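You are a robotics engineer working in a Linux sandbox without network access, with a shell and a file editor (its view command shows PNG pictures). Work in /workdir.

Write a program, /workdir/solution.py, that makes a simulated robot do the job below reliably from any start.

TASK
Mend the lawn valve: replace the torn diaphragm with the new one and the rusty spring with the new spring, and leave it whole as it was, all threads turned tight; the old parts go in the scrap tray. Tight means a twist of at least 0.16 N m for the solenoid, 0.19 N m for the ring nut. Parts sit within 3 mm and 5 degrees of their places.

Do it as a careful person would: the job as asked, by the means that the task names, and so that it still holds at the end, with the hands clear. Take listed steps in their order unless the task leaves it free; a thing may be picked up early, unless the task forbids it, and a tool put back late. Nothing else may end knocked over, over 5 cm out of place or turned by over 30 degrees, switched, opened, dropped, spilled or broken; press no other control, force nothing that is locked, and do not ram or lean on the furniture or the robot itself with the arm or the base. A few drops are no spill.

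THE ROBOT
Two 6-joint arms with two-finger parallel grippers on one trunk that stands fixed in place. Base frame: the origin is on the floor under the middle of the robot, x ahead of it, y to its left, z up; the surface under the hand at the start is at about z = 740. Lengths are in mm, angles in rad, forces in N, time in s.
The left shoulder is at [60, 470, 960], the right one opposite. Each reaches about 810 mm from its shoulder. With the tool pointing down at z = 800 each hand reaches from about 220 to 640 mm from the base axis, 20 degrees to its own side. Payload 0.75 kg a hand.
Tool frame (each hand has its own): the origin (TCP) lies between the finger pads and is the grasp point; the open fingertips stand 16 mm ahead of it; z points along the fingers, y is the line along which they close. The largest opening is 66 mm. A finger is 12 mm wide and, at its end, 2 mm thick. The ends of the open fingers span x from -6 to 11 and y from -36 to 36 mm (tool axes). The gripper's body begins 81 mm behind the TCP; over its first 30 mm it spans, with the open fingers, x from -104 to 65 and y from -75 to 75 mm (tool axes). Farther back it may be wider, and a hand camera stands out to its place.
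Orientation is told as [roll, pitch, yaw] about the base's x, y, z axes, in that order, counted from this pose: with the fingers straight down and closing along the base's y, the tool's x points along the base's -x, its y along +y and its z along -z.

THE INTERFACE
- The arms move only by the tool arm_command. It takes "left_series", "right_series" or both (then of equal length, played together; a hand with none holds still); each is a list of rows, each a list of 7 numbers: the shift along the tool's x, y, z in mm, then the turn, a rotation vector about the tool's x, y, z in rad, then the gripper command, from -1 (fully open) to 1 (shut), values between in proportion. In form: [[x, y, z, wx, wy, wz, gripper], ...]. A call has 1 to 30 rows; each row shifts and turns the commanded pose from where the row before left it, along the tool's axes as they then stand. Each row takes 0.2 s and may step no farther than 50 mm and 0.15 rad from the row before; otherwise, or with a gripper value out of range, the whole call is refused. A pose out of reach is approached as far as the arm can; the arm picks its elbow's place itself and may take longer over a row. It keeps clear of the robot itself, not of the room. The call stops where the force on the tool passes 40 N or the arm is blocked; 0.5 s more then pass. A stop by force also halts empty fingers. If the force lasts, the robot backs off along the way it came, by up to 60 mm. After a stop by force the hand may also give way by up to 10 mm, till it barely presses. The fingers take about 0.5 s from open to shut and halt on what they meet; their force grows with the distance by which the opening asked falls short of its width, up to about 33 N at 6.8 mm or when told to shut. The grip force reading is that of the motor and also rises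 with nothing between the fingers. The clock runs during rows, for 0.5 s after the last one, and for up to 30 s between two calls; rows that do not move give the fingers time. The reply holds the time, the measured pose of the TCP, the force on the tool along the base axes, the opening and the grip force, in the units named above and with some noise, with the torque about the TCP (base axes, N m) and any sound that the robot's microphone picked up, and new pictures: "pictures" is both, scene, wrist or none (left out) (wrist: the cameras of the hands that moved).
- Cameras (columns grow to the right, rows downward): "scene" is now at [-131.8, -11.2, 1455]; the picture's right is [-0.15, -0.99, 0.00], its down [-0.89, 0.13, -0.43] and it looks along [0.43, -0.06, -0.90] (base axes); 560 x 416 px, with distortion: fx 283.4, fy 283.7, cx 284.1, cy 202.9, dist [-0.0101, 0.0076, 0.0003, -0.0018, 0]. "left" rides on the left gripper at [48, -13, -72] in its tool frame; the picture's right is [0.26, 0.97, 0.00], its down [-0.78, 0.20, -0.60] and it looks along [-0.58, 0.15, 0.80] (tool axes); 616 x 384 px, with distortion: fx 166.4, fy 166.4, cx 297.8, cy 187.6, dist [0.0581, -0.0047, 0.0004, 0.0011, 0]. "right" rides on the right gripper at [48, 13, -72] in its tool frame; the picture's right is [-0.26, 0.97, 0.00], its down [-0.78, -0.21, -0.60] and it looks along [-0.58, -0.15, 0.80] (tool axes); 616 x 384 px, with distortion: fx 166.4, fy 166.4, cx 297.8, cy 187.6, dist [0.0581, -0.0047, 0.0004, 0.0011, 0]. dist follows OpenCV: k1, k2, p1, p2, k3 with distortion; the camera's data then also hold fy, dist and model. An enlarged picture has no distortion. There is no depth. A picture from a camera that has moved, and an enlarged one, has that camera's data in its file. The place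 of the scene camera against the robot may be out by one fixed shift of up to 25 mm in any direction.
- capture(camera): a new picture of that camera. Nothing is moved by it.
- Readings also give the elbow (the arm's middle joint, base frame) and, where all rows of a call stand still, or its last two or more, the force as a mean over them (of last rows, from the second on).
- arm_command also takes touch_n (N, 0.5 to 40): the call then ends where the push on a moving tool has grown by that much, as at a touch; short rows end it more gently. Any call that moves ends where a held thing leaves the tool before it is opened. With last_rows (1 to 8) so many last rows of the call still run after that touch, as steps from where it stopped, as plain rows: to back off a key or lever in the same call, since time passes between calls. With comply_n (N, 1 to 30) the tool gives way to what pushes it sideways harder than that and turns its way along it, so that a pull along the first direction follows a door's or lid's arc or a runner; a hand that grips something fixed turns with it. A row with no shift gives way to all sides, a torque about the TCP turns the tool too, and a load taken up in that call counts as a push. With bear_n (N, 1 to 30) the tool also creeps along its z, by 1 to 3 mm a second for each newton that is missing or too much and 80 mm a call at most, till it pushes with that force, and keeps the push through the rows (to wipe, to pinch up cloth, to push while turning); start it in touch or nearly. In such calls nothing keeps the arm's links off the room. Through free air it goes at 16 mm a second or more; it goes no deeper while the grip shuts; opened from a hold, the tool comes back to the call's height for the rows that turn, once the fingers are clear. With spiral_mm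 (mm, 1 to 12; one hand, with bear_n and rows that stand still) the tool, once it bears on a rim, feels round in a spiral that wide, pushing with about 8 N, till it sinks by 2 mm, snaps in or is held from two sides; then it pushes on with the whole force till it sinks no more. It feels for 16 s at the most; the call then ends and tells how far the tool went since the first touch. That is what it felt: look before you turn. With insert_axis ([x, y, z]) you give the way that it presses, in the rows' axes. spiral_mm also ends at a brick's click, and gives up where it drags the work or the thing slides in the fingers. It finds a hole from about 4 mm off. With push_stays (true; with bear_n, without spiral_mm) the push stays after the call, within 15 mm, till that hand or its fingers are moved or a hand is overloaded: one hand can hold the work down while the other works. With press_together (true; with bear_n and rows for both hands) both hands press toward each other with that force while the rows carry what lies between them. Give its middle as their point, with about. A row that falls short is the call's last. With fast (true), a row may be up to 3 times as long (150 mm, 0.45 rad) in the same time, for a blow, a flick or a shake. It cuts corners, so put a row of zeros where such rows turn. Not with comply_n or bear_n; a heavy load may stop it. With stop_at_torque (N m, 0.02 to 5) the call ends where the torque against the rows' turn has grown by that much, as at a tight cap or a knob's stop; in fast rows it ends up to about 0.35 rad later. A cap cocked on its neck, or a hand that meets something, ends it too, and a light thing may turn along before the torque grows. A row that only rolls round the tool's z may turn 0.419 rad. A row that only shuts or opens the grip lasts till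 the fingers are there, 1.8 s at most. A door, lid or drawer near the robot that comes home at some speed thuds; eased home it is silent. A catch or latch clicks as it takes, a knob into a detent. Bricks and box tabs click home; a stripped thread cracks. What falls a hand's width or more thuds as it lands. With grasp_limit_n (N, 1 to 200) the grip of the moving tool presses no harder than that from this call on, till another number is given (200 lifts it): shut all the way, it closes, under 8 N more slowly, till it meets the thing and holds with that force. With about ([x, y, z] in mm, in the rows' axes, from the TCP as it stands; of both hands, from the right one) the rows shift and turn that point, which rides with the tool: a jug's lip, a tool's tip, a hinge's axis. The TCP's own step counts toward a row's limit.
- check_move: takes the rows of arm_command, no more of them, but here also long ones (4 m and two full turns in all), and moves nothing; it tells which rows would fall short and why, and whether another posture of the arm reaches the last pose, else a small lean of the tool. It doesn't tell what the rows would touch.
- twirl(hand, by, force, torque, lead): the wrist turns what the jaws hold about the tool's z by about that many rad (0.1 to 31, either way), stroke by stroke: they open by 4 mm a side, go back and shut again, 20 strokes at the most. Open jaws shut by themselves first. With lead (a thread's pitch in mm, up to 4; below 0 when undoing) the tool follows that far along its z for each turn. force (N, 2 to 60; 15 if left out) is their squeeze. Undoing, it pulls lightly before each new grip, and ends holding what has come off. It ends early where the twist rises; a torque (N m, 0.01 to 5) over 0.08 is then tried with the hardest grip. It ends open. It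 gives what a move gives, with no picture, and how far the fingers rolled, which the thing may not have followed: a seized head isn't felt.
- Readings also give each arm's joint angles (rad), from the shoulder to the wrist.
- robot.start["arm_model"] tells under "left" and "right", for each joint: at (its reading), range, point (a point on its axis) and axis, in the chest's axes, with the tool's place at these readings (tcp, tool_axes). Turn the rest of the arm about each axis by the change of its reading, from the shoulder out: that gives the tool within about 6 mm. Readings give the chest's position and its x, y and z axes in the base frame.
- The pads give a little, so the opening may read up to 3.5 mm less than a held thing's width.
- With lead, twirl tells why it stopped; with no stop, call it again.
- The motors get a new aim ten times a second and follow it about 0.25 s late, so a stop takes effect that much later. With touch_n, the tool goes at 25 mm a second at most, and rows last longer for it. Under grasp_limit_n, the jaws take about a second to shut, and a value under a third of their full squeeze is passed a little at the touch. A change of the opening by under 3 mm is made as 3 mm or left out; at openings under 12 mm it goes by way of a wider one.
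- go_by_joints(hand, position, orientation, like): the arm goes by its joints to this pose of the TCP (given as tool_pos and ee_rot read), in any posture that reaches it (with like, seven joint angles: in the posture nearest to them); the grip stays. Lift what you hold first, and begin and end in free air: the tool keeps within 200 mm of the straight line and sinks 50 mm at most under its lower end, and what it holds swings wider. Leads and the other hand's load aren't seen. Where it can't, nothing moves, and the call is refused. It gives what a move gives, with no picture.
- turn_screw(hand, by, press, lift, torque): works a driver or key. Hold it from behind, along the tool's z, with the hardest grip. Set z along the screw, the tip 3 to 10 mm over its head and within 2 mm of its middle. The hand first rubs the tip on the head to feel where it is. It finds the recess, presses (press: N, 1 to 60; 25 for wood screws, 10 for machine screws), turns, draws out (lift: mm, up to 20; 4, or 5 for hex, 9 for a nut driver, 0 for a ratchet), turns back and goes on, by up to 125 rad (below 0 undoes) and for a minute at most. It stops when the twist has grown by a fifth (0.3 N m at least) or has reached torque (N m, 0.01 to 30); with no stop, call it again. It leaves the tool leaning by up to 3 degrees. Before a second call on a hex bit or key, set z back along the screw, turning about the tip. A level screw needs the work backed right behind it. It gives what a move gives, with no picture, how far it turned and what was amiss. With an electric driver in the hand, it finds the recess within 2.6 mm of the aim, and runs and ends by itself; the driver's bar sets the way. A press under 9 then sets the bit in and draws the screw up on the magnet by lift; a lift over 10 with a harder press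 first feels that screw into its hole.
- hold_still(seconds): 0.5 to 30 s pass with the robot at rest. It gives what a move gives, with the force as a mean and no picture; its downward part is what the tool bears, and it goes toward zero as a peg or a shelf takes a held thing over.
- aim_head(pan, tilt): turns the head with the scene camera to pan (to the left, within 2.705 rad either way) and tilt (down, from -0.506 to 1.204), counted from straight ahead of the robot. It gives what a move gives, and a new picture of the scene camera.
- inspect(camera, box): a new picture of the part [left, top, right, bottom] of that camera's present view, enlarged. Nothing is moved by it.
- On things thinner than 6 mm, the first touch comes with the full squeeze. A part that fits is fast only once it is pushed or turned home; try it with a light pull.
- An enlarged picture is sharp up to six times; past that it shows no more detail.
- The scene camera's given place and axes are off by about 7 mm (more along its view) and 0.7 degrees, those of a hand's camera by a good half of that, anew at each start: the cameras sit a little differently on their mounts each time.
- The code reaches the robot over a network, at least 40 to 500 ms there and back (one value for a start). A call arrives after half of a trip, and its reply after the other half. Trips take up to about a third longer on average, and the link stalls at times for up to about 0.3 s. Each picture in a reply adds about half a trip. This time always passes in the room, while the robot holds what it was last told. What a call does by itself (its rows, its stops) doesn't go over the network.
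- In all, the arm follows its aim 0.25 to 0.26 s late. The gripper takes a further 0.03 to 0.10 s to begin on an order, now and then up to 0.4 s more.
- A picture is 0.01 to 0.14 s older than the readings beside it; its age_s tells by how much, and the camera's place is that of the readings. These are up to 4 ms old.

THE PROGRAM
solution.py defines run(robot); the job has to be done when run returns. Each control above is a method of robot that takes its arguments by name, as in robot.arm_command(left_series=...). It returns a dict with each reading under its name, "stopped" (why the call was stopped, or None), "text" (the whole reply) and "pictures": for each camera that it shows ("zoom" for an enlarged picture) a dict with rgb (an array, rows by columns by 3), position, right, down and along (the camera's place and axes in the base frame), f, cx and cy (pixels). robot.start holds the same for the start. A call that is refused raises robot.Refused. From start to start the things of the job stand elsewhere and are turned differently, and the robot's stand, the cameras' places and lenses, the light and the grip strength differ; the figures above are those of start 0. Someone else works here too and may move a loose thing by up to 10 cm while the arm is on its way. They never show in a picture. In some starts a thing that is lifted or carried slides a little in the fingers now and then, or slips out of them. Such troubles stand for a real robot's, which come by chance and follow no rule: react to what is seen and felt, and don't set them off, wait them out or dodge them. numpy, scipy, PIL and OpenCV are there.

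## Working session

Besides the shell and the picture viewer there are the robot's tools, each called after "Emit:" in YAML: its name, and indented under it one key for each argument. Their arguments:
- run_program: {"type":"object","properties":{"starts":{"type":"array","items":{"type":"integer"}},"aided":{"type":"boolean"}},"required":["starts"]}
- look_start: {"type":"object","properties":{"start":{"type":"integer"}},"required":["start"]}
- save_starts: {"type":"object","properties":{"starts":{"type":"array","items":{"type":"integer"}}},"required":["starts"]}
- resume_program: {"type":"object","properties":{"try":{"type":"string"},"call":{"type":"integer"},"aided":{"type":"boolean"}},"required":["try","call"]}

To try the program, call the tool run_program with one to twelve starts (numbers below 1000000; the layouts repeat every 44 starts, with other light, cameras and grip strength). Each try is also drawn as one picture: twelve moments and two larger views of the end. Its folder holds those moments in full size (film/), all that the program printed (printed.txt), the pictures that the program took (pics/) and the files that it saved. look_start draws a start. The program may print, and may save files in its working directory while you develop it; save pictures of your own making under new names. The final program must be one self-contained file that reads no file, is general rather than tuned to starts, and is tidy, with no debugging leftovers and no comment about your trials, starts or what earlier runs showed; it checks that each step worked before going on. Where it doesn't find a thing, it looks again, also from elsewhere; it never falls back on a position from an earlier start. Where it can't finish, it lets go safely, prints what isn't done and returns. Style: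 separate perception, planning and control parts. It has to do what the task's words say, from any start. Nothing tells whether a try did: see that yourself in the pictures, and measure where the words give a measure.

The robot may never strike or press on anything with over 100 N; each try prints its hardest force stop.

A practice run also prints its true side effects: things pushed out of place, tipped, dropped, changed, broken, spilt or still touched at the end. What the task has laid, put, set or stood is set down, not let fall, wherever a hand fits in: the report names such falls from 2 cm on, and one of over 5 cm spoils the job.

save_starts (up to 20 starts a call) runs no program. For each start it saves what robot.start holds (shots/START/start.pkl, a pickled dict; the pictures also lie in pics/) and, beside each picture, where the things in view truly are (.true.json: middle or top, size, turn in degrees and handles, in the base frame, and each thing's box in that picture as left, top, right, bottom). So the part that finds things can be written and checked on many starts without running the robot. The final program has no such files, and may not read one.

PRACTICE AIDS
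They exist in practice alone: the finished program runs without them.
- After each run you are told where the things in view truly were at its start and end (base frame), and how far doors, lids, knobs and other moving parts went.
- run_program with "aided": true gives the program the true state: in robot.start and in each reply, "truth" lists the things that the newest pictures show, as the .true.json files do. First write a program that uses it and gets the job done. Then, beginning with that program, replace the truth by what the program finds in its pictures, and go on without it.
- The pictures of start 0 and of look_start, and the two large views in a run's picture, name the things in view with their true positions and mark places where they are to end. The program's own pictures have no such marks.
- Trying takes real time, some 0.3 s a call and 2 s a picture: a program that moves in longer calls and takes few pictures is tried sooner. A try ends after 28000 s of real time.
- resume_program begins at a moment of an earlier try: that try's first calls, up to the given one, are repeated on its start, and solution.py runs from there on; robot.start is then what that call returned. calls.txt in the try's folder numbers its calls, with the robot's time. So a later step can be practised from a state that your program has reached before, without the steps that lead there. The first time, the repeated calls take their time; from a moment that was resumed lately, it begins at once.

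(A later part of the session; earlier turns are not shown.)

Emit:
run_program:
  starts: [109,201,202,203,204,205,206,207,208,209,210,211]
  aided: true

```text
start 109: the program ran to its end; ended at 884 s after 592 calls; force stops 0; side effects: none; picture: runs/050_start109/film.png
truly, at the start (base frame, mm): lawn valve body middle [482.0, 200.0, 775.0], turned -72.0 degrees; new diaphragm middle [445.0, 387.0, 758.0], turned -66.0 degrees; new spring middle [531.0, 444.0, 760.0], turned -28.0 degrees; valve bonnet middle [482.0, 200.0, 823.0], turned -72.0 degrees; solenoid middle [482.0, 200.0, 856.0], turned -72.0 degrees; ring nut middle [482.0, 200.0, 810.0], turned -72.0 degrees; scrap top [423.0, -154.0, 744.0], turned -58.0 degrees; diffuser middle [360.0, 0.0, 752.0], turned -79.0 degrees; scrap tray middle [423.0, -154.0, 754.0], turned -58.0 degrees; valve spares board middle [505.0, 462.0, 744.0], turned -96.0 degrees; diffuser middle [560.0, -320.0, 752.0], turned -4.0 degrees
truly, at the end (base frame, mm): lawn valve body middle [482.0, 200.0, 775.0], turned -72.0 degrees; new diaphragm middle [482.0, 200.0, 809.0], turned -37.0 degrees; valve bonnet middle [483.0, 200.0, 823.0], turned -77.0 degrees; solenoid middle [483.0, 200.0, 856.0], turned -77.0 degrees; ring nut middle [482.0, 200.0, 810.0], turned 49.0 degrees; torn diaphragm middle [404.0, -136.0, 753.0], turned -151.0 degrees; rusty spring middle [438.0, -180.0, 755.0], turned -144.0 degrees; scrap top [422.0, -150.0, 744.0], turned -59.0 degrees; valve spares board middle [505.0, 462.0, 744.0], turned -96.0 degrees; diffuser middle [560.0, -320.0, 752.0], turned -4.0 degrees; scrap tray middle [422.0, -150.0, 754.0], turned -59.0 degrees; carbon mini cartridge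 middle [680.0, -360.0, 783.0], turned 10.0 degrees
not done []

start 201: the program ran to its end; ended at 727 s after 580 calls; force stops 0; side effects: none; picture: runs/050_start201/film.png
truly, at the start (base frame, mm): lawn valve body middle [424.0, 84.0, 775.0], turned -143.0 degrees; new diaphragm middle [435.0, 243.0, 750.0], turned -5.0 degrees; new spring middle [285.0, 248.0, 751.0], turned 56.0 degrees; valve bonnet middle [424.0, 84.0, 823.0], turned -143.0 degrees; solenoid middle [424.0, 84.0, 856.0], turned -143.0 degrees; ring nut middle [424.0, 84.0, 810.0], turned -143.0 degrees; scrap top [430.0, -255.0, 744.0], turned -70.0 degrees; diffuser middle [260.0, -100.0, 752.0], turned -79.0 degrees; valve spares board middle [349.0, 423.0, 744.0], turned -102.0 degrees; scrap tray middle [430.0, -255.0, 754.0], turned -70.0 degrees; diffuser middle [460.0, -420.0, 752.0], turned -4.0 degrees; leaflet middle [725.0, 72.0, 873.0], turned -89.0 degrees
truly, at the end (base frame, mm): lawn valve body middle [424.0, 83.0, 775.0], turned -143.0 degrees; new diaphragm middle [424.0, 84.0, 809.0], turned -22.0 degrees; valve bonnet middle [424.0, 84.0, 823.0], turned -140.0 degrees; solenoid middle [424.0, 84.0, 856.0], turned -140.0 degrees; ring nut middle [424.0, 83.0, 810.0], turned -22.0 degrees; torn diaphragm middle [410.0, -231.0, 753.0], turned -177.0 degrees; rusty spring middle [428.0, -292.0, 755.0], turned 177.0 degrees; scrap top [431.0, -255.0, 744.0], turned -70.0 degrees; valve spares board middle [349.0, 423.0, 744.0], turned -102.0 degrees; diffuser middle [460.0, -420.0, 752.0], turned -4.0 degrees; carbon mini cartridge middle [580.0, -460.0, 783.0], turned 10.0 degrees; scrap tray middle [431.0, -255.0, 754.0], turned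 -70.0 degrees; diffuser middle [260.0, -100.0, 752.0], turned -79.0 degrees
not done []

start 202: the program ran to its end; ended at 727 s after 529 calls; force stops 0; side effects: none; picture: runs/050_start202/film.png
truly, at the start (base frame, mm): lawn valve body middle [357.0, -49.0, 775.0], turned -153.0 degrees; new diaphragm middle [317.0, 274.0, 758.0], turned -38.0 degrees; new spring middle [392.0, 217.0, 760.0], turned -34.0 degrees; valve bonnet middle [357.0, -49.0, 823.0], turned -153.0 degrees; solenoid middle [357.0, -49.0, 856.0], turned -153.0 degrees; ring nut middle [357.0, -49.0, 810.0], turned -153.0 degrees; scrap top [346.0, -392.0, 744.0], turned -90.0 degrees; valve spares board middle [355.0, 252.0, 744.0], turned -90.0 degrees; diffuser middle [260.0, -200.0, 752.0], turned -79.0 degrees; scrap tray middle [346.0, -392.0, 754.0], turned -90.0 degrees; leaflet middle [690.0, -109.0, 873.0], turned -88.0 degrees
truly, at the end (base frame, mm): lawn valve body middle [357.0, -49.0, 775.0], turned -153.0 degrees; new diaphragm middle [357.0, -49.0, 809.0], turned -62.0 degrees; valve bonnet middle [357.0, -49.0, 823.0], turned -153.0 degrees; solenoid middle [357.0, -49.0, 856.0], turned -153.0 degrees; ring nut middle [357.0, -49.0, 810.0], turned -46.0 degrees; torn diaphragm middle [335.0, -360.0, 754.0], turned 111.0 degrees; rusty spring middle [335.0, -425.0, 755.0], turned 92.0 degrees; scrap top [346.0, -392.0, 744.0], turned -90.0 degrees; scrap tray middle [346.0, -392.0, 754.0], turned -90.0 degrees; diffuser middle [460.0, -520.0, 752.0], turned -4.0 degrees; valve spares board middle [355.0, 252.0, 744.0], turned -90.0 degrees; diffuser middle [260.0, -200.0, 752.0], turned -79.0 degrees; carbon mini cartridge middle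 [580.0, -560.0, 783.0], turned 10.0 degrees
not done []

start 203: the program ran to its end; ended at 1063 s after 793 calls; force stops 0; side effects: none; picture: runs/050_start203/film.png
truly, at the start (base frame, mm): lawn valve body middle [434.0, -55.0, 775.0], turned -125.0 degrees; new diaphragm middle [304.0, 343.0, 758.0], turned -121.0 degrees; new spring middle [490.0, 212.0, 751.0], turned -29.0 degrees; valve bonnet middle [434.0, -55.0, 823.0], turned -125.0 degrees; solenoid middle [434.0, -55.0, 856.0], turned -125.0 degrees; ring nut middle [434.0, -55.0, 810.0], turned -125.0 degrees; scrap top [372.0, -290.0, 744.0], turned -94.0 degrees; diffuser middle [260.0, -200.0, 752.0], turned -79.0 degrees; valve spares board middle [348.0, 289.0, 744.0], turned -64.0 degrees; scrap tray middle [372.0, -290.0, 754.0], turned -94.0 degrees
truly, at the end (base frame, mm): lawn valve body middle [434.0, -55.0, 775.0], turned -125.0 degrees; new diaphragm middle [433.0, -55.0, 809.0], turned 103.0 degrees; new spring middle [434.0, -55.0, 815.0], turned -168.0 degrees; valve bonnet middle [433.0, -55.0, 823.0], turned -147.0 degrees; solenoid middle [433.0, -55.0, 856.0], turned -147.0 degrees; ring nut middle [434.0, -55.0, 810.0], turned -32.0 degrees; torn diaphragm middle [362.0, -256.0, 754.0], turned -60.0 degrees; rusty spring middle [366.0, -318.0, 755.0], turned -42.0 degrees; scrap top [376.0, -287.0, 744.0], turned -94.0 degrees; diffuser middle [460.0, -520.0, 752.0], turned -4.0 degrees; valve spares board middle [348.0, 289.0, 744.0], turned -64.0 degrees; scrap tray middle [376.0, -287.0, 754.0], turned -94.0 degrees; diffuser middle [260.0, -200.0, 752.0], turned -79.0 degrees; carbon mini cartridge middle [580.0, -560.0, 783.0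], turned 10.0 degrees
not done []

start 204: the program ran to its end; ended at 723 s after 530 calls; force stops 0; side effects: none; picture: runs/050_start204/film.png
truly, at the start (base frame, mm): lawn valve body middle [349.0, 121.0, 775.0], turned -109.0 degrees; new diaphragm middle [377.0, 309.0, 754.0], turned -41.0 degrees; new spring middle [448.0, 404.0, 751.0], turned 2.0 degrees; valve bonnet middle [349.0, 121.0, 823.0], turned -109.0 degrees; solenoid middle [349.0, 121.0, 856.0], turned -109.0 degrees; ring nut middle [349.0, 121.0, 810.0], turned -109.0 degrees; scrap top [275.0, -276.0, 744.0], turned -88.0 degrees; diffuser middle [210.0, -100.0, 752.0], turned -79.0 degrees; scrap tray middle [275.0, -276.0, 754.0], turned -88.0 degrees; leaflet middle [655.0, 51.0, 873.0], turned -100.0 degrees; valve spares board middle [269.0, 358.0, 744.0], turned -56.0 degrees; diffuser middle [410.0, -420.0, 752.0], turned -4.0 degrees
truly, at the end (base frame, mm): lawn valve body middle [349.0, 121.0, 775.0], turned -109.0 degrees; valve bonnet middle [349.0, 122.0, 823.0], turned -103.0 degrees; solenoid middle [349.0, 122.0, 856.0], turned -103.0 degrees; ring nut middle [349.0, 121.0, 810.0], turned 17.0 degrees; torn diaphragm middle [266.0, -250.0, 754.0], turned -147.0 degrees; rusty spring middle [266.0, -308.0, 755.0], turned -172.0 degrees; scrap top [275.0, -276.0, 744.0], turned -88.0 degrees; diffuser middle [410.0, -420.0, 752.0], turned -4.0 degrees; valve spares board middle [269.0, 358.0, 744.0], turned -56.0 degrees; carbon mini cartridge middle [530.0, -460.0, 783.0], turned 10.0 degrees; scrap tray middle [275.0, -276.0, 754.0], turned -88.0 degrees
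not done []

start 205: the program ran to its end; ended at 775 s after 620 calls; force stops 0; side effects: none; picture: runs/050_start205/film.png
truly, at the start (base frame, mm): lawn valve body middle [462.0, 27.0, 775.0], turned -81.0 degrees; new diaphragm middle [460.0, 309.0, 758.0], turned -12.0 degrees; new spring middle [372.0, 393.0, 751.0], turned -10.0 degrees; valve bonnet middle [462.0, 27.0, 823.0], turned -81.0 degrees; solenoid middle [462.0, 27.0, 856.0], turned -81.0 degrees; ring nut middle [462.0, 27.0, 810.0], turned -81.0 degrees; scrap top [499.0, -333.0, 744.0], turned -75.0 degrees; diffuser middle [360.0, -150.0, 752.0], turned -79.0 degrees; valve spares board middle [509.0, 371.0, 744.0], turned -87.0 degrees; scrap tray middle [499.0, -333.0, 754.0], turned -75.0 degrees
truly, at the end (base frame, mm): lawn valve body middle [436.0, 55.0, 775.0], turned -81.0 degrees; valve bonnet middle [436.0, 56.0, 823.0], turned -77.0 degrees; solenoid middle [436.0, 56.0, 856.0], turned -77.0 degrees; ring nut middle [436.0, 55.0, 810.0], turned 47.0 degrees; torn diaphragm middle [493.0, -371.0, 754.0], turned 166.0 degrees; rusty spring middle [476.0, -307.0, 755.0], turned 176.0 degrees; scrap top [499.0, -333.0, 744.0], turned -75.0 degrees; valve spares board middle [509.0, 371.0, 744.0], turned -87.0 degrees; scrap tray middle [499.0, -333.0, 754.0], turned -75.0 degrees; diffuser middle [560.0, -470.0, 752.0], turned -4.0 degrees; diffuser middle [360.0, -150.0, 752.0], turned -79.0 degrees; carbon mini cartridge middle [680.0, -510.0, 783.0], turned 10.0 degrees
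not done []

start 206: the program ran to its end; ended at 922 s after 660 calls; force stops 0; side effects: none; picture: runs/050_start206/film.png
truly, at the start (base frame, mm): lawn valve body middle [488.0, 124.0, 775.0], turned -32.0 degrees; new diaphragm middle [496.0, 349.0, 756.0], turned 95.0 degrees; new spring middle [357.0, 394.0, 750.0], turned 71.0 degrees; valve bonnet middle [488.0, 124.0, 823.0], turned -32.0 degrees; solenoid middle [488.0, 124.0, 856.0], turned -32.0 degrees; ring nut middle [488.0, 124.0, 810.0], turned -32.0 degrees; scrap top [382.0, -281.0, 744.0], turned -77.0 degrees; diffuser middle [310.0, -100.0, 752.0], turned -79.0 degrees; scrap tray middle [382.0, -281.0, 754.0], turned -77.0 degrees; valve spares board middle [454.0, 434.0, 744.0], turned -111.0 degrees; leaflet middle [752.0, 43.0, 873.0], turned -89.0 degrees
truly, at the end (base frame, mm): lawn valve body middle [487.0, 124.0, 775.0], turned -32.0 degrees; new spring middle [487.0, 123.0, 815.0], turned -54.0 degrees; valve bonnet middle [487.0, 124.0, 823.0], turned -32.0 degrees; solenoid middle [487.0, 124.0, 856.0], turned -32.0 degrees; ring nut middle [487.0, 124.0, 810.0], turned 99.0 degrees; torn diaphragm middle [369.0, -245.0, 754.0], turned 1.0 degrees; rusty spring middle [382.0, -307.0, 755.0], turned -4.0 degrees; scrap top [381.0, -276.0, 744.0], turned -77.0 degrees; valve spares board middle [454.0, 434.0, 744.0], turned -111.0 degrees; diffuser middle [510.0, -420.0, 752.0], turned -4.0 degrees; scrap tray middle [381.0, -276.0, 754.0], turned -77.0 degrees; carbon mini cartridge middle [630.0, -460.0, 783.0], turned 10.0 degrees; diffuser middle [310.0, -100.0, 752.0], turned -79.0 degrees
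not done []

start 207: the program ran to its end; ended at 689 s after 552 calls; force stops 0; side effects: none; picture: runs/050_start207/film.png
truly, at the start (base frame, mm): lawn valve body middle [414.0, 37.0, 775.0], turned -123.0 degrees; new diaphragm middle [231.0, 259.0, 750.0], turned 96.0 degrees; new spring middle [262.0, 381.0, 751.0], turned 118.0 degrees; valve bonnet middle [414.0, 37.0, 823.0], turned -123.0 degrees; solenoid middle [414.0, 37.0, 856.0], turned -123.0 degrees; ring nut middle [414.0, 37.0, 810.0], turned -123.0 degrees; scrap top [430.0, -242.0, 744.0], turned -92.0 degrees; diffuser middle [260.0, -100.0, 752.0], turned -79.0 degrees; scrap tray middle [430.0, -242.0, 754.0], turned -92.0 degrees; valve spares board middle [389.0, 317.0, 744.0], turned -107.0 degrees; leaflet middle [687.0, 71.0, 873.0], turned -90.0 degrees; diffuser middle [460.0, -420.0, 752.0], turned -4.0 degrees
truly, at the end (base frame, mm): lawn valve body middle [414.0, 37.0, 775.0], turned -123.0 degrees; new diaphragm middle [414.0, 37.0, 809.0], turned -112.0 degrees; new spring middle [414.0, 37.0, 815.0], turned 93.0 degrees; valve bonnet middle [414.0, 36.0, 823.0], turned -117.0 degrees; solenoid middle [414.0, 36.0, 856.0], turned -117.0 degrees; ring nut middle [414.0, 37.0, 810.0], turned 1.0 degrees; torn diaphragm middle [416.0, -209.0, 754.0], turned 153.0 degrees; rusty spring middle [421.0, -274.0, 755.0], turned 143.0 degrees; scrap top [430.0, -242.0, 744.0], turned -92.0 degrees; diffuser middle [460.0, -420.0, 752.0], turned -4.0 degrees; valve spares board middle [389.0, 317.0, 744.0], turned -107.0 degrees; carbon mini cartridge middle [580.0, -460.0, 783.0], turned 10.0 degrees; scrap tray middle [430.0, -242.0, 754.0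], turned -92.0 degrees; diffuser middle [260.0, -100.0, 752.0], turned -79.0 degrees
not done []

start 208: the program ran to its end; ended at 636 s after 558 calls; force stops 0; side effects: none; picture: runs/050_start208/film.png
truly, at the start (base frame, mm): lawn valve body middle [386.0, 67.0, 775.0], turned -40.0 degrees; new diaphragm middle [279.0, 413.0, 756.0], turned -126.0 degrees; new spring middle [388.0, 297.0, 751.0], turned -140.0 degrees; valve bonnet middle [386.0, 67.0, 823.0], turned -40.0 degrees; solenoid middle [386.0, 67.0, 856.0], turned -40.0 degrees; ring nut middle [386.0, 67.0, 810.0], turned -40.0 degrees; scrap top [369.0, -185.0, 744.0], turned -52.0 degrees; scrap tray middle [369.0, -185.0, 754.0], turned -52.0 degrees; diffuser middle [210.0, -50.0, 752.0], turned -79.0 degrees; diffuser middle [410.0, -370.0, 752.0], turned -4.0 degrees; leaflet middle [653.0, 83.0, 873.0], turned -91.0 degrees; valve spares board middle [346.0, 442.0, 744.0], turned -52.0 degrees; carbon mini cartridge middle [530.0, -410.0, 783.0], turned 10.0 degrees
truly, at the end (base frame, mm): lawn valve body middle [386.0, 67.0, 775.0], turned -40.0 degrees; new diaphragm middle [386.0, 68.0, 809.0], turned 102.0 degrees; new spring middle [386.0, 68.0, 815.0], turned 121.0 degrees; valve bonnet middle [386.0, 68.0, 823.0], turned -50.0 degrees; solenoid middle [386.0, 68.0, 856.0], turned -47.0 degrees; ring nut middle [386.0, 67.0, 810.0], turned 68.0 degrees; torn diaphragm middle [342.0, -165.0, 754.0], turned 4.0 degrees; rusty spring middle [388.0, -212.0, 755.0], turned 5.0 degrees; scrap top [372.0, -183.0, 744.0], turned -52.0 degrees; valve spares board middle [346.0, 442.0, 744.0], turned -52.0 degrees; diffuser middle [410.0, -370.0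, 752.0], turned -4.0 degrees; carbon mini cartridge middle [530.0, -410.0, 783.0], turned 10.0 degrees; scrap tray middle [372.0, -183.0, 754.0], turned -52.0 degrees
not done []

start 209: the program ran to its end; ended at 720 s after 533 calls; force stops 0; side effects: none; picture: runs/050_start209/film.png
truly, at the start (base frame, mm): lawn valve body middle [303.0, 41.0, 775.0], turned -96.0 degrees; new diaphragm middle [251.0, 325.0, 750.0], turned 137.0 degrees; new spring middle [300.0, 212.0, 751.0], turned -22.0 degrees; valve bonnet middle [303.0, 41.0, 823.0], turned -96.0 degrees; solenoid middle [303.0, 41.0, 856.0], turned -96.0 degrees; ring nut middle [303.0, 41.0, 810.0], turned -96.0 degrees; scrap top [425.0, -317.0, 744.0], turned -110.0 degrees; diffuser middle [260.0, -150.0, 752.0], turned -79.0 degrees; valve spares board middle [401.0, 371.0, 744.0], turned -82.0 degrees; scrap tray middle [425.0, -317.0, 754.0], turned -110.0 degrees; leaflet middle [681.0, -4.0, 873.0], turned -99.0 degrees
truly, at the end (base frame, mm): lawn valve body middle [302.0, 41.0, 775.0], turned -96.0 degrees; new diaphragm middle [302.0, 41.0, 809.0], turned -157.0 degrees; new spring middle [302.0, 41.0, 815.0], turned 25.0 degrees; valve bonnet middle [303.0, 41.0, 823.0], turned -103.0 degrees; solenoid middle [303.0, 41.0, 856.0], turned -103.0 degrees; ring nut middle [302.0, 41.0, 810.0], turned 21.0 degrees; torn diaphragm middle [426.0, -280.0, 753.0], turned -168.0 degrees; rusty spring middle [410.0, -340.0, 755.0], turned -108.0 degrees; scrap top [427.0, -310.0, 744.0], turned -109.0 degrees; diffuser middle [460.0, -470.0, 752.0], turned -4.0 degrees; valve spares board middle [401.0, 371.0, 744.0], turned -82.0 degrees; scrap tray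 middle [427.0, -310.0, 754.0], turned -109.0 degrees; carbon mini cartridge middle [580.0, -510.0, 783.0], turned 10.0 degrees; diffuser middle [260.0, -150.0, 752.0], turned -79.0 degrees
not done []

start 210: the program ran to its end; ended at 703 s after 593 calls; force stops 0; side effects: none; picture: runs/050_start210/film.png
truly, at the start (base frame, mm): lawn valve body middle [457.0, 96.0, 775.0], turned -74.0 degrees; new diaphragm middle [266.0, 253.0, 750.0], turned -19.0 degrees; new spring middle [366.0, 424.0, 760.0], turned 120.0 degrees; valve bonnet middle [457.0, 96.0, 823.0], turned -74.0 degrees; solenoid middle [457.0, 96.0, 856.0], turned -74.0 degrees; ring nut middle [457.0, 96.0, 810.0], turned -74.0 degrees; scrap top [410.0, -215.0, 744.0], turned -63.0 degrees; diffuser middle [260.0, -100.0, 752.0], turned -79.0 degrees; scrap tray middle [410.0, -215.0, 754.0], turned -63.0 degrees; valve spares board middle [361.0, 407.0, 744.0], turned -62.0 degrees; leaflet middle [707.0, 20.0, 873.0], turned -85.0 degrees; diffuser middle [460.0, -420.0, 752.0], turned -4.0 degrees
truly, at the end (base frame, mm): lawn valve body middle [457.0, 96.0, 775.0], turned -74.0 degrees; new spring middle [457.0, 96.0, 815.0], turned 144.0 degrees; valve bonnet middle [457.0, 97.0, 823.0], turned -69.0 degrees; solenoid middle [457.0, 97.0, 856.0], turned -69.0 degrees; ring nut middle [457.0, 96.0, 810.0], turned 35.0 degrees; torn diaphragm middle [383.0, -181.0, 754.0], turned 119.0 degrees; rusty spring middle [410.0, -243.0, 755.0], turned 166.0 degrees; scrap top [409.0, -211.0, 744.0], turned -63.0 degrees; valve spares board middle [361.0, 407.0, 744.0], turned -62.0 degrees; diffuser middle [460.0, -420.0, 752.0], turned -4.0 degrees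; carbon mini cartridge middle [580.0, -460.0, 783.0], turned 10.0 degrees; scrap tray middle [409.0, -211.0, 754.0], turned -63.0 degrees
not done []

start 211: the program ran to its end; ended at 861 s after 627 calls; force stops 0; side effects: none; picture: runs/050_start211/film.png
truly, at the start (base frame, mm): lawn valve body middle [447.0, -93.0, 775.0], turned -134.0 degrees; new diaphragm middle [265.0, 274.0, 758.0], turned 83.0 degrees; new spring middle [322.0, 279.0, 760.0], turned -157.0 degrees; valve bonnet middle [447.0, -93.0, 823.0], turned -134.0 degrees; solenoid middle [447.0, -93.0, 856.0], turned -134.0 degrees; ring nut middle [447.0, -93.0, 810.0], turned -134.0 degrees; scrap top [423.0, -313.0, 744.0], turned -99.0 degrees; diffuser middle [260.0, -200.0, 752.0], turned -79.0 degrees; scrap tray middle [423.0, -313.0, 754.0], turned -99.0 degrees; valve spares board middle [320.0, 275.0, 744.0], turned -77.0 degrees; leaflet middle [704.0, -31.0, 873.0], turned -94.0 degrees; diffuser middle [460.0, -520.0, 752.0], turned -4.0 degrees
truly, at the end (base frame, mm): lawn valve body middle [446.0, -93.0, 775.0], turned -134.0 degrees; new diaphragm middle [446.0, -93.0, 809.0], turned -56.0 degrees; new spring middle [447.0, -93.0, 815.0], turned 85.0 degrees; valve bonnet middle [446.0, -94.0, 823.0], turned 147.0 degrees; solenoid middle [446.0, -94.0, 856.0], turned 147.0 degrees; ring nut middle [446.0, -93.0, 810.0], turned -105.0 degrees; torn diaphragm middle [410.0, -279.0, 754.0], turned -63.0 degrees; rusty spring middle [411.0, -341.0, 755.0], turned -78.0 degrees; scrap top [426.0, -312.0, 744.0], turned -99.0 degrees; diffuser middle [460.0, -520.0, 752.0], turned -4.0 degrees; valve spares board middle [320.0, 275.0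, 744.0], turned -77.0 degrees; scrap tray middle [426.0, -312.0, 754.0], turned -99.0 degrees; carbon mini cartridge middle [580.0, -560.0, 783.0], turned 10.0 degrees; diffuser middle [260.0, -200.0, 752.0], turned -79.0 degrees
Trying again: the bonnet slipped out of the fingers.
not done []
```

```bash
cd /workdir && ls && ls runs | tail -20 && wc -l src/*.py
```

```text
__pycache__
build.sh
dev
mont.py
pics
runs
shots
solution.py
src
start0
tools_list.py
truthlib.py
view
049_start104
049_start105
049_start106
049_start107
049_start108
049_start109
049_start110
049_start112
050_start109
050_start201
050_start202
050_start203
050_start204
050_start205
050_start206
050_start207
050_start208
050_start209
050_start210
050_start211
  118 src/a_geometry.py
  285 src/b_fit.py
  173 src/c_shapes.py
  219 src/d_find.py
  411 src/e_control.py
  221 src/f_plan.py
  663 src/g_job.py
 2090 total
```

```bash
cd /workdir && grep -v plug runs/050_start211/log.txt | cut -c1-200 | head -150; cat runs/050_start211/printed.txt | tail -30
```

```text
[   0    0] #### step 0 find the valve
[   4    7] whole [447.4 -94.5 741.5] tilt [-1.2 -0.8] share 0.99 T[447, -93, 775] y-134.0 t0
[   4    7] > introduce right 
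[   9   13]  whole [445.5 -90.1 741.7] tilt [0.8 0.1] share 1.00 T[447, -93, 775] y-134.0 t0
[  15   22] gains 1.04 1.02 1.00
[  15   22] > introduce left 
[  21   33]  whole [443.7 -98.4 740.7] tilt [-1.  -0.2] share 0.97 T[447, -93, 775] y-134.0 t0
[  27   41] gains 1.02 1.02 1.00
[  27   41] gains 1.12 1.06 1.00
[  27   41] === stash 1 at call 27
[  27   41] #### step 1 find the spares and the scrap tray
[  27   41] > find_tray
[  27   41]  > lookouts 
[  32   50] > lookouts 
[  37   53] fit_part new diaphragm 1 [261.1 275.7 747.3] d [ 1.1  1.7 -3.9] tilt [-0.2 -0.6] share 0.95 132 T[265, 274, 758] y83.0 t0
[  37   53] > lookouts 
[  42   57] fit_part new spring 1 [316.8 280.7 752.3] d [-1.2  0.7 -0.8] tilt [ 0.1 -0.1] share 0.69 64 T[322, 279, 760] y-157.0 t0
[  42   57] === stash 2 at call 42
[  42   57] #### step 2 bring the valve within easy reach
[  45   65] plate [445.1 -94.9 741.6] d [-0.6 -2. ] yaw 48.3 share 1.00 92 T[447, -93, 775] y-134.0 t0
[  50   70] plate [446.9 -93.6 741.3] d [ 0.8 -0.7] yaw 48.3 share 1.00 92 T[447, -93, 775] y-134.0 t0
[  50   70] plate [445.3 -91.1 741.3] d [-0.8  1.8] yaw 48.3 share 1.00 92 T[447, -93, 775] y-134.0 t0
[  50   70] sighted [446.1 -92.3 741.3] twist [-0.5  0. ] mount [ 49.9  11.2 -70.3] [-0.2  0.3  0.1] dist 540
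[  50   70] === stash 3 at call 50
[  50   70] #### step 3 take off the ring nut and the bonnet
[  50   70] > unscrew_nut
[  55   81]  plate [445.5 -92.2 741.3] d [-0.6  0.1] yaw 48.3 share 1.00 94 T[447, -93, 775] y-134.0 t0
[  57   83]  plate [446.7 -92.8 741.3] d [ 1.2 -0.6] yaw 48.2 share 1.00 65 T[447, -93, 775] y-134.0 t0
[  71  101]  gripped right [446.6 -92.9 819.9] tilt [-0.4 -0.3] w 58.0 33.3 F [-2.6 -1.7 -0.2] M [-0.04, -0.1, -0.02] lag [ -1 -25  -6   2  -4   1] q6 -2.76
[  76  111]  plate [446.5 -93.2 741.3] d [-0.1 -0.4] yaw 48.2 share 1.00 66 T[447, -93, 775] y-134.0 t0
[  95  132]  settle took 10
[  96  135]  gripped right [446.6 -92.7 825. ] tilt [-0.1 -0.3] w 58.0 32.6 F [4.6 4.3 1.1] M [-0.08, 0.44, 0.0] lag [  1 -24  -4  -2  -5  -5] q6 -2.74
[ 101  144]  plate [446.5 -93.  741.3] d [-0.   0.2] yaw 48.2 share 1.00 67 T[447, -93, 775] y-134.0 t0
[ 110  157]  gripped right [446.2 -93.3 826. ] tilt [-0.3  0.1] w 58.2 33.1 F [ 1.6  0.7 -0.7] M [-0.1, 0.05, 0.0] lag [  2 -26  -6   2  -7   2] q6 -2.75
[ 115  167]  plate [446.8 -92.7 741.3] d [0.3 0.3] yaw 48.2 share 1.00 66 T[447, -93, 775] y-134.0 t0
[ 119  174]  gripped right [446.  -93.7 827.5] tilt [-0.6  0.5] w 58.0 33.1 F [-4.5 -5.9 -0.4] M [0.16, -0.16, 0.04] lag [  2 -23  -2   1  -6   3] q6 -2.76
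[ 122  180] > take_out bonnet
[ 126  192]  plate [445.6 -92.2 741.3] d [-1.2  0.5] yaw 48.3 share 1.00 94 T[447, -93, 775] y-134.0 t0
[ 128  194]  plate [446.  -92.3 741.3] d [ 0.3 -0.1] yaw 48.3 share 1.00 92 T[447, -93, 775] y-134.0 t0
[ 135  204]  gripped right [446.8 -94.4 859.5] tilt [-0.   0.1] w 26.6 32.6 F [-3.  -1.8 -1.1] M [0.13, -0.14, 0.0] lag [  0 -21  -5   1  -4  -2] q6 -1.49
[ 138  208]  STOPPED arm_command stopped in row 2 (right hand): the held thing left the tool; the commanded pose is now the measured one
[ 138  208]  TROUBLE in take_out the bonnet slipped out of the fingers
[ 140  211] > find_in_valve bonnet
[ 142  212]  plate [445.9 -92.3 741.3] d [-0.  0.] yaw 48.3 share 1.00 92 T[447, -93, 775] y-134.0 t0
[ 145  215]  fit_part bonnet 2 [447.3 -90.4 844.7] d [ 1.3  1.9 -3.1] tilt [-6.4  3.9] share 0.99 229 T[447, -93, 826] y-133.0 t8
[ 145  215]  seated bonnet miss [1.3 1.9 2.9] t8 share 0.99 229 look True T[447, -93, 826] y-133.0 t8 T[447, -93, 775] y-134.0 t0
[ 145  215] > pick bonnet right
[ 146  215]  grasp right (array([450. , -86.9, 863.8]), 'tilt', array([-6.4,  3.9]), 'roll -0.0') cost 0.14 1 checks
[ 151  223]  seated bonnet miss [ 0.3 -0.4 -0.6] t8 share 0.99 228 look True T[447, -93, 826] y-133.0 t8 T[447, -93, 775] y-134.0 t0
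[ 162  236]  settle took 9
[ 163  238]  gripped right [450.9 -87.1 864.6] tilt [-6.  4.] w 26.6 33.4 F [0.1 0.1 0.1] M [-0.11, 0.13, -0.02] lag [  0 -22 -13   1  -3   0] q6 -0.02
[ 166  241]  fit_held bonnet pinch [ 1.2 -0.2 13.6] d [-1.2 -0.2  1.2] lean 3.8 was -0.4 share 0.97 101 w 26.6 T[449, -90, 895] y-132.0 t2
[ 166  241] places bonnet [[560, -344], [380, -496], [356, -492], [296, -332]]
[ 166  241] > set_down right  
[ 170  247]  fit_held bonnet pinch [ 1.2 -0.2 13.8] d [-0.   0.   0.2] lean 3.9 was 3.8 share 0.95 101 w 26.6 T[560, -342, 789] y-161.0 t1
[ 179  257]  lowered short 7.0 in 8 calls, off [ 0.7 -0.5]
[ 179  257]   right [ 562.6 -343.9  798. ] tilt [-1.2  3.6] w 26.6 32.8 F [-8.6 -1.3  3. ] M [0.09, -0.18, -0.02] lag [-3 -8 -7  1 -2  7] q6 0.02
[ 181  260] === stash 4 at call 181
[ 181  260] #### step 4 scrap the rusty spring
[ 181  260] > take_out rusty spring
[ 185  267]  plate [445.9 -92.2 741.3] d [-0.1  0.1] yaw 48.3 share 1.00 93 T[447, -93, 775] y-134.0 t0
[ 187  269]  plate [446.6 -92.9 741.3] d [ 0.7 -0.7] yaw 48.2 share 1.00 68 T[447, -93, 775] y-134.0 t0
[ 196  280]  gripped right [447.6 -94.  830.3] tilt [-0.  -0.2] w 19.3 22.1 F [3.  3.9 0. ] M [-0.08, 0.07, 0.01] lag [ -1 -25  -9  -1   2   3] q6 -1.50
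[ 201  285]  fit_held rusty spring pinch [ 1.4  0.1 12.6] d [-0.2  0.1  0.6] lean 1.7 was -0.2 share 0.94 53 w 19.3 T[445, -93, 917] y-134.0 t0
[ 201  285] > find_tray
[ 201  285]  > lookouts 
[ 204  291] > set_down right  
[ 208  295]  fit_held rusty spring pinch [ 1.3  0.2 13.1] d [-0.1  0.1  0.5] lean 3.1 was 1.7 share 0.98 53 w 19.3 T[407, -343, 789] y-77.0 t3
[ 217  306]  lowered short 0.8 in 8 calls, off [3.8 1.1]
[ 217  306]   right [ 412.3 -341.5  769.1] tilt [0.6 2.4] w 19.6 19.5 F [-3.6 -1.4  4.2] M [-0.08, 0.15, -0.07] lag [ -3 -11 -11  -3  -2   0] q6 -0.04
[ 219  309] > find_tray
[ 219  309]  > lookouts 
[ 225  314] fit_part rusty spring 1 [ 411.6 -340.6  744.3] d [  0.9   0.9 -12.5] tilt [ 0.1 -0.3] share 0.73 64 T[411, -341, 755] y-78.0 t0
[ 225  314] === stash 5 at call 225
[ 225  314] #### step 5 scrap the torn diaphragm
[ 225  314] > take_out torn diaphragm
[ 228  320]  plate [445.7 -92.  741.3] d [-0.9  0.9] yaw 48.3 share 1.00 93 T[447, -93, 775] y-134.0 t0
[ 230  322]  plate [446.5 -93.3 741.3] d [ 0.8 -1.3] yaw 48.2 share 1.00 71 T[447, -93, 775] y-134.0 t0
[ 240  336]  gripped right [447.1 -97.2 821.2] tilt [-0.7  0.4] w 11.5 11.6 F [-4.2 -4.5 -0.3] M [0.09, -0.12, 0.05] lag [  0 -22 -12   0  -2  -2] q6 -1.49
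[ 244  340]  fit_held torn diaphragm pinch [ 1.4  0.1 11. ] d [-1.6  0.1  3.6] lean 1.6 was -0.2 share 0.69 86 w 11.5 T[445, -95, 921] y-135.0 t2
[ 244  340] > find_tray
[ 244  340]  > lookouts 
[ 247  346] > set_down right  
[ 251  350]  fit_held torn diaphragm pinch [ 1.8 -0.1  9.7] d [ 0.4 -0.2 -1.3] lean -0.1 was 1.6 share 0.95 85 w 11.5 T[411, -280, 792] y-63.0 t2
[ 260  360]  lowered short -0.6 in 8 calls, off [ 1.2 -0.2]
[ 260  360]   right [ 413.7 -279.3  763.9] tilt [ 0.3 -0.2] w 11.5 10.7 F [-2.7 -0.8  5.5] M [0.07, -0.06, -0.1] lag [ 1 -9  0 -3 -5 -3] q6 0.04
[ 262  363] > find_tray
[ 262  363]  > lookouts 
[ 268  369] fit_part torn diaphragm 1 [ 407.5 -277.   752.7] d [-4.7  3.2 -2.1] tilt [ 0.2 -0. ] share 0.89 132 T[410, -279, 754] y-63.0 t0
[ 268  369] === stash 6 at call 268
[ 268  369] #### step 6 put in the new diaphragm
[ 268  369] > pick new diaphragm right
[ 270  372]  grasp left (array([259.8, 272.4, 765.4]), 'tilt', array([-0.2, -0.6]), 'roll -0.3') cost 0.21 2 checks
[ 277  383]  fit_part new diaphragm 2 [266.5 276.4 762.9] d [ 7.5  2.2 11.5] tilt [-0.4  0.1] share 0.64 255 T[265, 274, 758] y83.0 t0
[ 277  383] > pick new diaphragm right
[ 278  383]  grasp left (array([268.3, 275.6, 776.9]), 'tilt', array([-0.4,  0.1]), 'roll 0.3') cost 0.05 1 checks
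[ 283  391]  fit_part new diaphragm 2 [267.  276.3 763.9] d [ 0.5 -0.1  1. ] tilt [-0.5 -0. ] share 0.64 258 T[265, 274, 758] y83.0 t0
[ 291  403]  gripped left [270.3 275.8 778.1] tilt [-0.4 -0.7] w 11.5 10.1 F [-0.7  1.5  0. ] M [0.05, 0.04, -0.05] lag [ -1 -13  -6  -6  -2  -5] q6 0.32
[ 294  406]  fit_held new diaphragm pinch [ 1.8 -0.  13.4] d [-1.6 -0.   2.3] lean -0.4 was -0.5 share 0.97 87 w 11.5 T[266, 276, 911] y83.0 t0
[ 294  406] places new diaphragm [[364, 0]]
[ 294  406] > set_down left  
[ 298  412]  fit_held new diaphragm pinch [ 1.6 -0.  13.5] d [-0.1  0.   0.1] lean -1.0 was -0.4 share 1.00 86 w 11.5 T[362, -5, 784] y48.0 t1
[ 305  421]  lowered short 11.8 in 6 calls, off [ 1.6 -1.7]
[ 305  421]   left [366.1  -2.8 770.2] tilt [-1.  -1.1] w 11.5 10.1 F [-1.   1.3  2.2] M [0.04, 0.04, -0.07] lag [  3 -16  -2   2  -8   7] q6 -0.05
[ 307  424] > pick new diaphragm right
[ 310  430]  grasp right (array([366.6,   0. , 764.8]), 'tilt', array([0., 0.]), 'roll 0.0') cost 0.00 3 checks
[ 317  441]  fit_part new diaphragm 2 [362.7  -4.3 749.4] d [-2.8 -2.7 -1.4] tilt [ 0.2 -0.2] share 0.78 262 T[362, -4, 750] y47.0 t0
[ 324  452]  gripped right [363.6  -3.1 763.2] tilt [-0.2  0.4] w 11.5 11.1 F [3.2 5.  0. ] M [-0.04, 0.05, -0.04] lag [ -1 -27  -5   0   0   2] q6 0.02
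[ 327  456]  fit_held new diaphragm pinch [ 0.6 -0.1 11.6] d [-0.8 -0.1  0.8] lean 0.1 was 0.6 share 0.86 84 w 11.5 T[361, -7, 919] y47.0 t0
[ 327  456] > insert new diaphragm
[ 329  461]  plate [445.5 -92.8 741.3] d [-1.   0.5] yaw 48.3 share 1.00 86 T[446, -93, 775] y-134.0 t0
[ 330  461]  fit_held new diaphragm pinch [ 0.7 -0.1 11.6] d [0. 0. 0.] lean 0.3 was 0.1 share 0.98 84 w 11.5 T[450, -92, 920] y-52.0 t1
[ 332  464]  plate [446.4 -93.  741.3] d [ 0.9 -0.3] yaw 48.2 share 1.00 74 T[446, -93, 775] y-134.0 t0
[ 347  480]  settle took 15
[ 357  491]  lowered short 7.1 in 10 calls, off [2.3 0.6]
[ 357  491]   right [448.6 -93.1 831.5] tilt [ 1.  -1.7] w 11.5 10.7 F [-2.8 -3.2  1.9] M [0.01, 0.0, 0.02] lag [  2 -13  -9   2  -3   2] q6 -1.50
[ 361  495]  plate [445.5 -92.7 741.3] d [-1.   0.3] yaw 48.3 share 1.00 85 T[446, -93, 775] y-134.0 t0
[ 362  495]  fit_held new diaphragm pinch [ 0.7 -0.  11.6] d [0.  0.1 0. ] lean -0.7 was 0.3 share 0.98 84 w 11.5 T[447, -93, 918] y-52.0 t1
[ 364  498]  plate [446.1 -93.7 741.3] d [ 0.6 -1. ] yaw 48.2 share 1.00 80 T[446, -93, 775] y-134.0 t0
[ 373  508]  lowered short 4.9 in 8 calls, off [ 2.9 -1.6]
[ 373  508]   right [448.  -94.8 829.3] tilt [-0.2 -1.6] w 11.5 10.7 F [1.2 0.2 7.4] M [-0.06, 0.13, 0.08] lag [ 6 -6 -8 -2  5 -3] q6 -1.52
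[ 375  511] > find_in_valve new diaphragm
[ 377  513]  plate [446.1 -93.2 741.3] d [0.  0.5] yaw 48.2 share 1.00 72 T[446, -93, 775] y-134.0 t0
[ 380  516]  seated new diaphragm miss [-0.3  0.4  0.5] t0 share 0.98 96 look True T[446, -93, 810] y-56.0 t0 T[446, -93, 775] y-134.0 t0
[ 380  516] === stash 7 at call 380
[ 380  516] #### step 7 put in the new spring
[ 380  516] > pick new spring right
[ 383  521]  grasp left (array([318. , 279.3, 765.7]), 'tilt', array([ 0.1, -0.1]), 'roll 0.1') cost 0.01 3 checks
[ 390  531]  fit_part new spring 2 [323.7 281.9 766.1] d [ 7.3  1.5 13. ] tilt [-0.8  0.1] share 0.75 128 T[322, 279, 760] y-157.0 t0
[ 390  531] > pick new spring right
[ 391  531]  grasp left (array([325.2, 280.8, 778.7]), 'tilt', array([-0.8,  0.1]), 'roll -0.0') cost 0.02 1 checks
[ 396  540]  fit_part new spring 2 [323.7 281.9 766.4] d [-0.   0.   0.2] tilt [-0.6  0.1] share 0.75 128 T[322, 279, 760] y-157.0 t0
[ 406  553]  gripped left [326.6 280.  778.7] tilt [-0.9 -0.3] w 19.3 22.7 F [-1.7  0.6  0.1] M [0.06, 0.05, -0.06] lag [ -1 -15  -9   4  -2   7] q6 -0.07
[ 409  556]  fit_held new spring pinch [ 2.9 -0.1 11.2] d [-0.7 -0.1  0.4] lean 0.5 was -0.5 share 0.79 56 w 19.3 T[322, 281, 913] y-157.0 t0
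[ 409  556] places new spring [[364, 0]]
[ 409  556] > set_down left  
[ 413  562]  fit_held new spring pinch [ 2.6 -0.1 11.5] d [-0.3  0.   0.3] lean 1.3 was 0.5 share 0.82 55 w 19.3 T[363, -5, 782] y-178.0 t1
[ 420  571]  lowered short 13.5 in 6 calls, off [ 1.4 -2.9]
[ 420  571]   left [366.8  -4.8 770.3] tilt [-0.4  0.8] w 19.3 19.8 F [ 0.8 -0.1  5.7] M [0.14, -0.03, -0.12] lag [  2  -5 -15  -1   3   8] q6 -0.06
[ 422  574] > pick new spring right
[ 425  580]  grasp right (array([366.5,  -1.2, 765.3]), 'tilt', array([0., 0.]), 'roll -0.0') cost 0.00 3 checks
[ 432  592]  fit_part new spring 2 [362.6  -5.4 752.8] d [-2.8 -2.5 -0. ] tilt [ 0.7 -0.3] share 0.85 128 T[363, -5, 751] y-177.0 t0
[ 443  604]  settle took 9
[ 444  606]  gripped right [363.7  -3.1 764.7] tilt [ 0.7 -0.3] w 19.3 22.6 F [5.5 8.3 0.5] M [-0.07, 0.05, -0.02] lag [ -2 -26  -8   3   6  -2] q6 -0.00
[ 447  610]  fit_held new spring pinch [ 3.5  0.3 10.2] d [ 0.9  0.3 -0.2] lean -0.5 was -0.0 share 0.77 56 w 19.3 T[360, -9, 921] y-177.0 t1
[ 447  610] > insert new spring
[ 449  614]  plate [445.5 -93.1 741.3] d [-0.6  0.1] yaw 48.3 share 1.00 95 T[446, -93, 775] y-134.0 t0
[ 450  614]  fit_held new spring pinch [ 3.6  0.3 10.1] d [ 0.1 -0.  -0.1] lean -0.4 was -0.5 share 0.82 56 w 19.3 T[450, -92, 922] y84.0 t1
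[ 452  617]  plate [446.2 -93.7 741.3] d [ 0.7 -0.6] yaw 48.2 share 1.00 80 T[446, -93, 775] y-134.0 t0
[ 464  631]  settle took 12
Trying again: the bonnet slipped out of the fingers.
not done []
```

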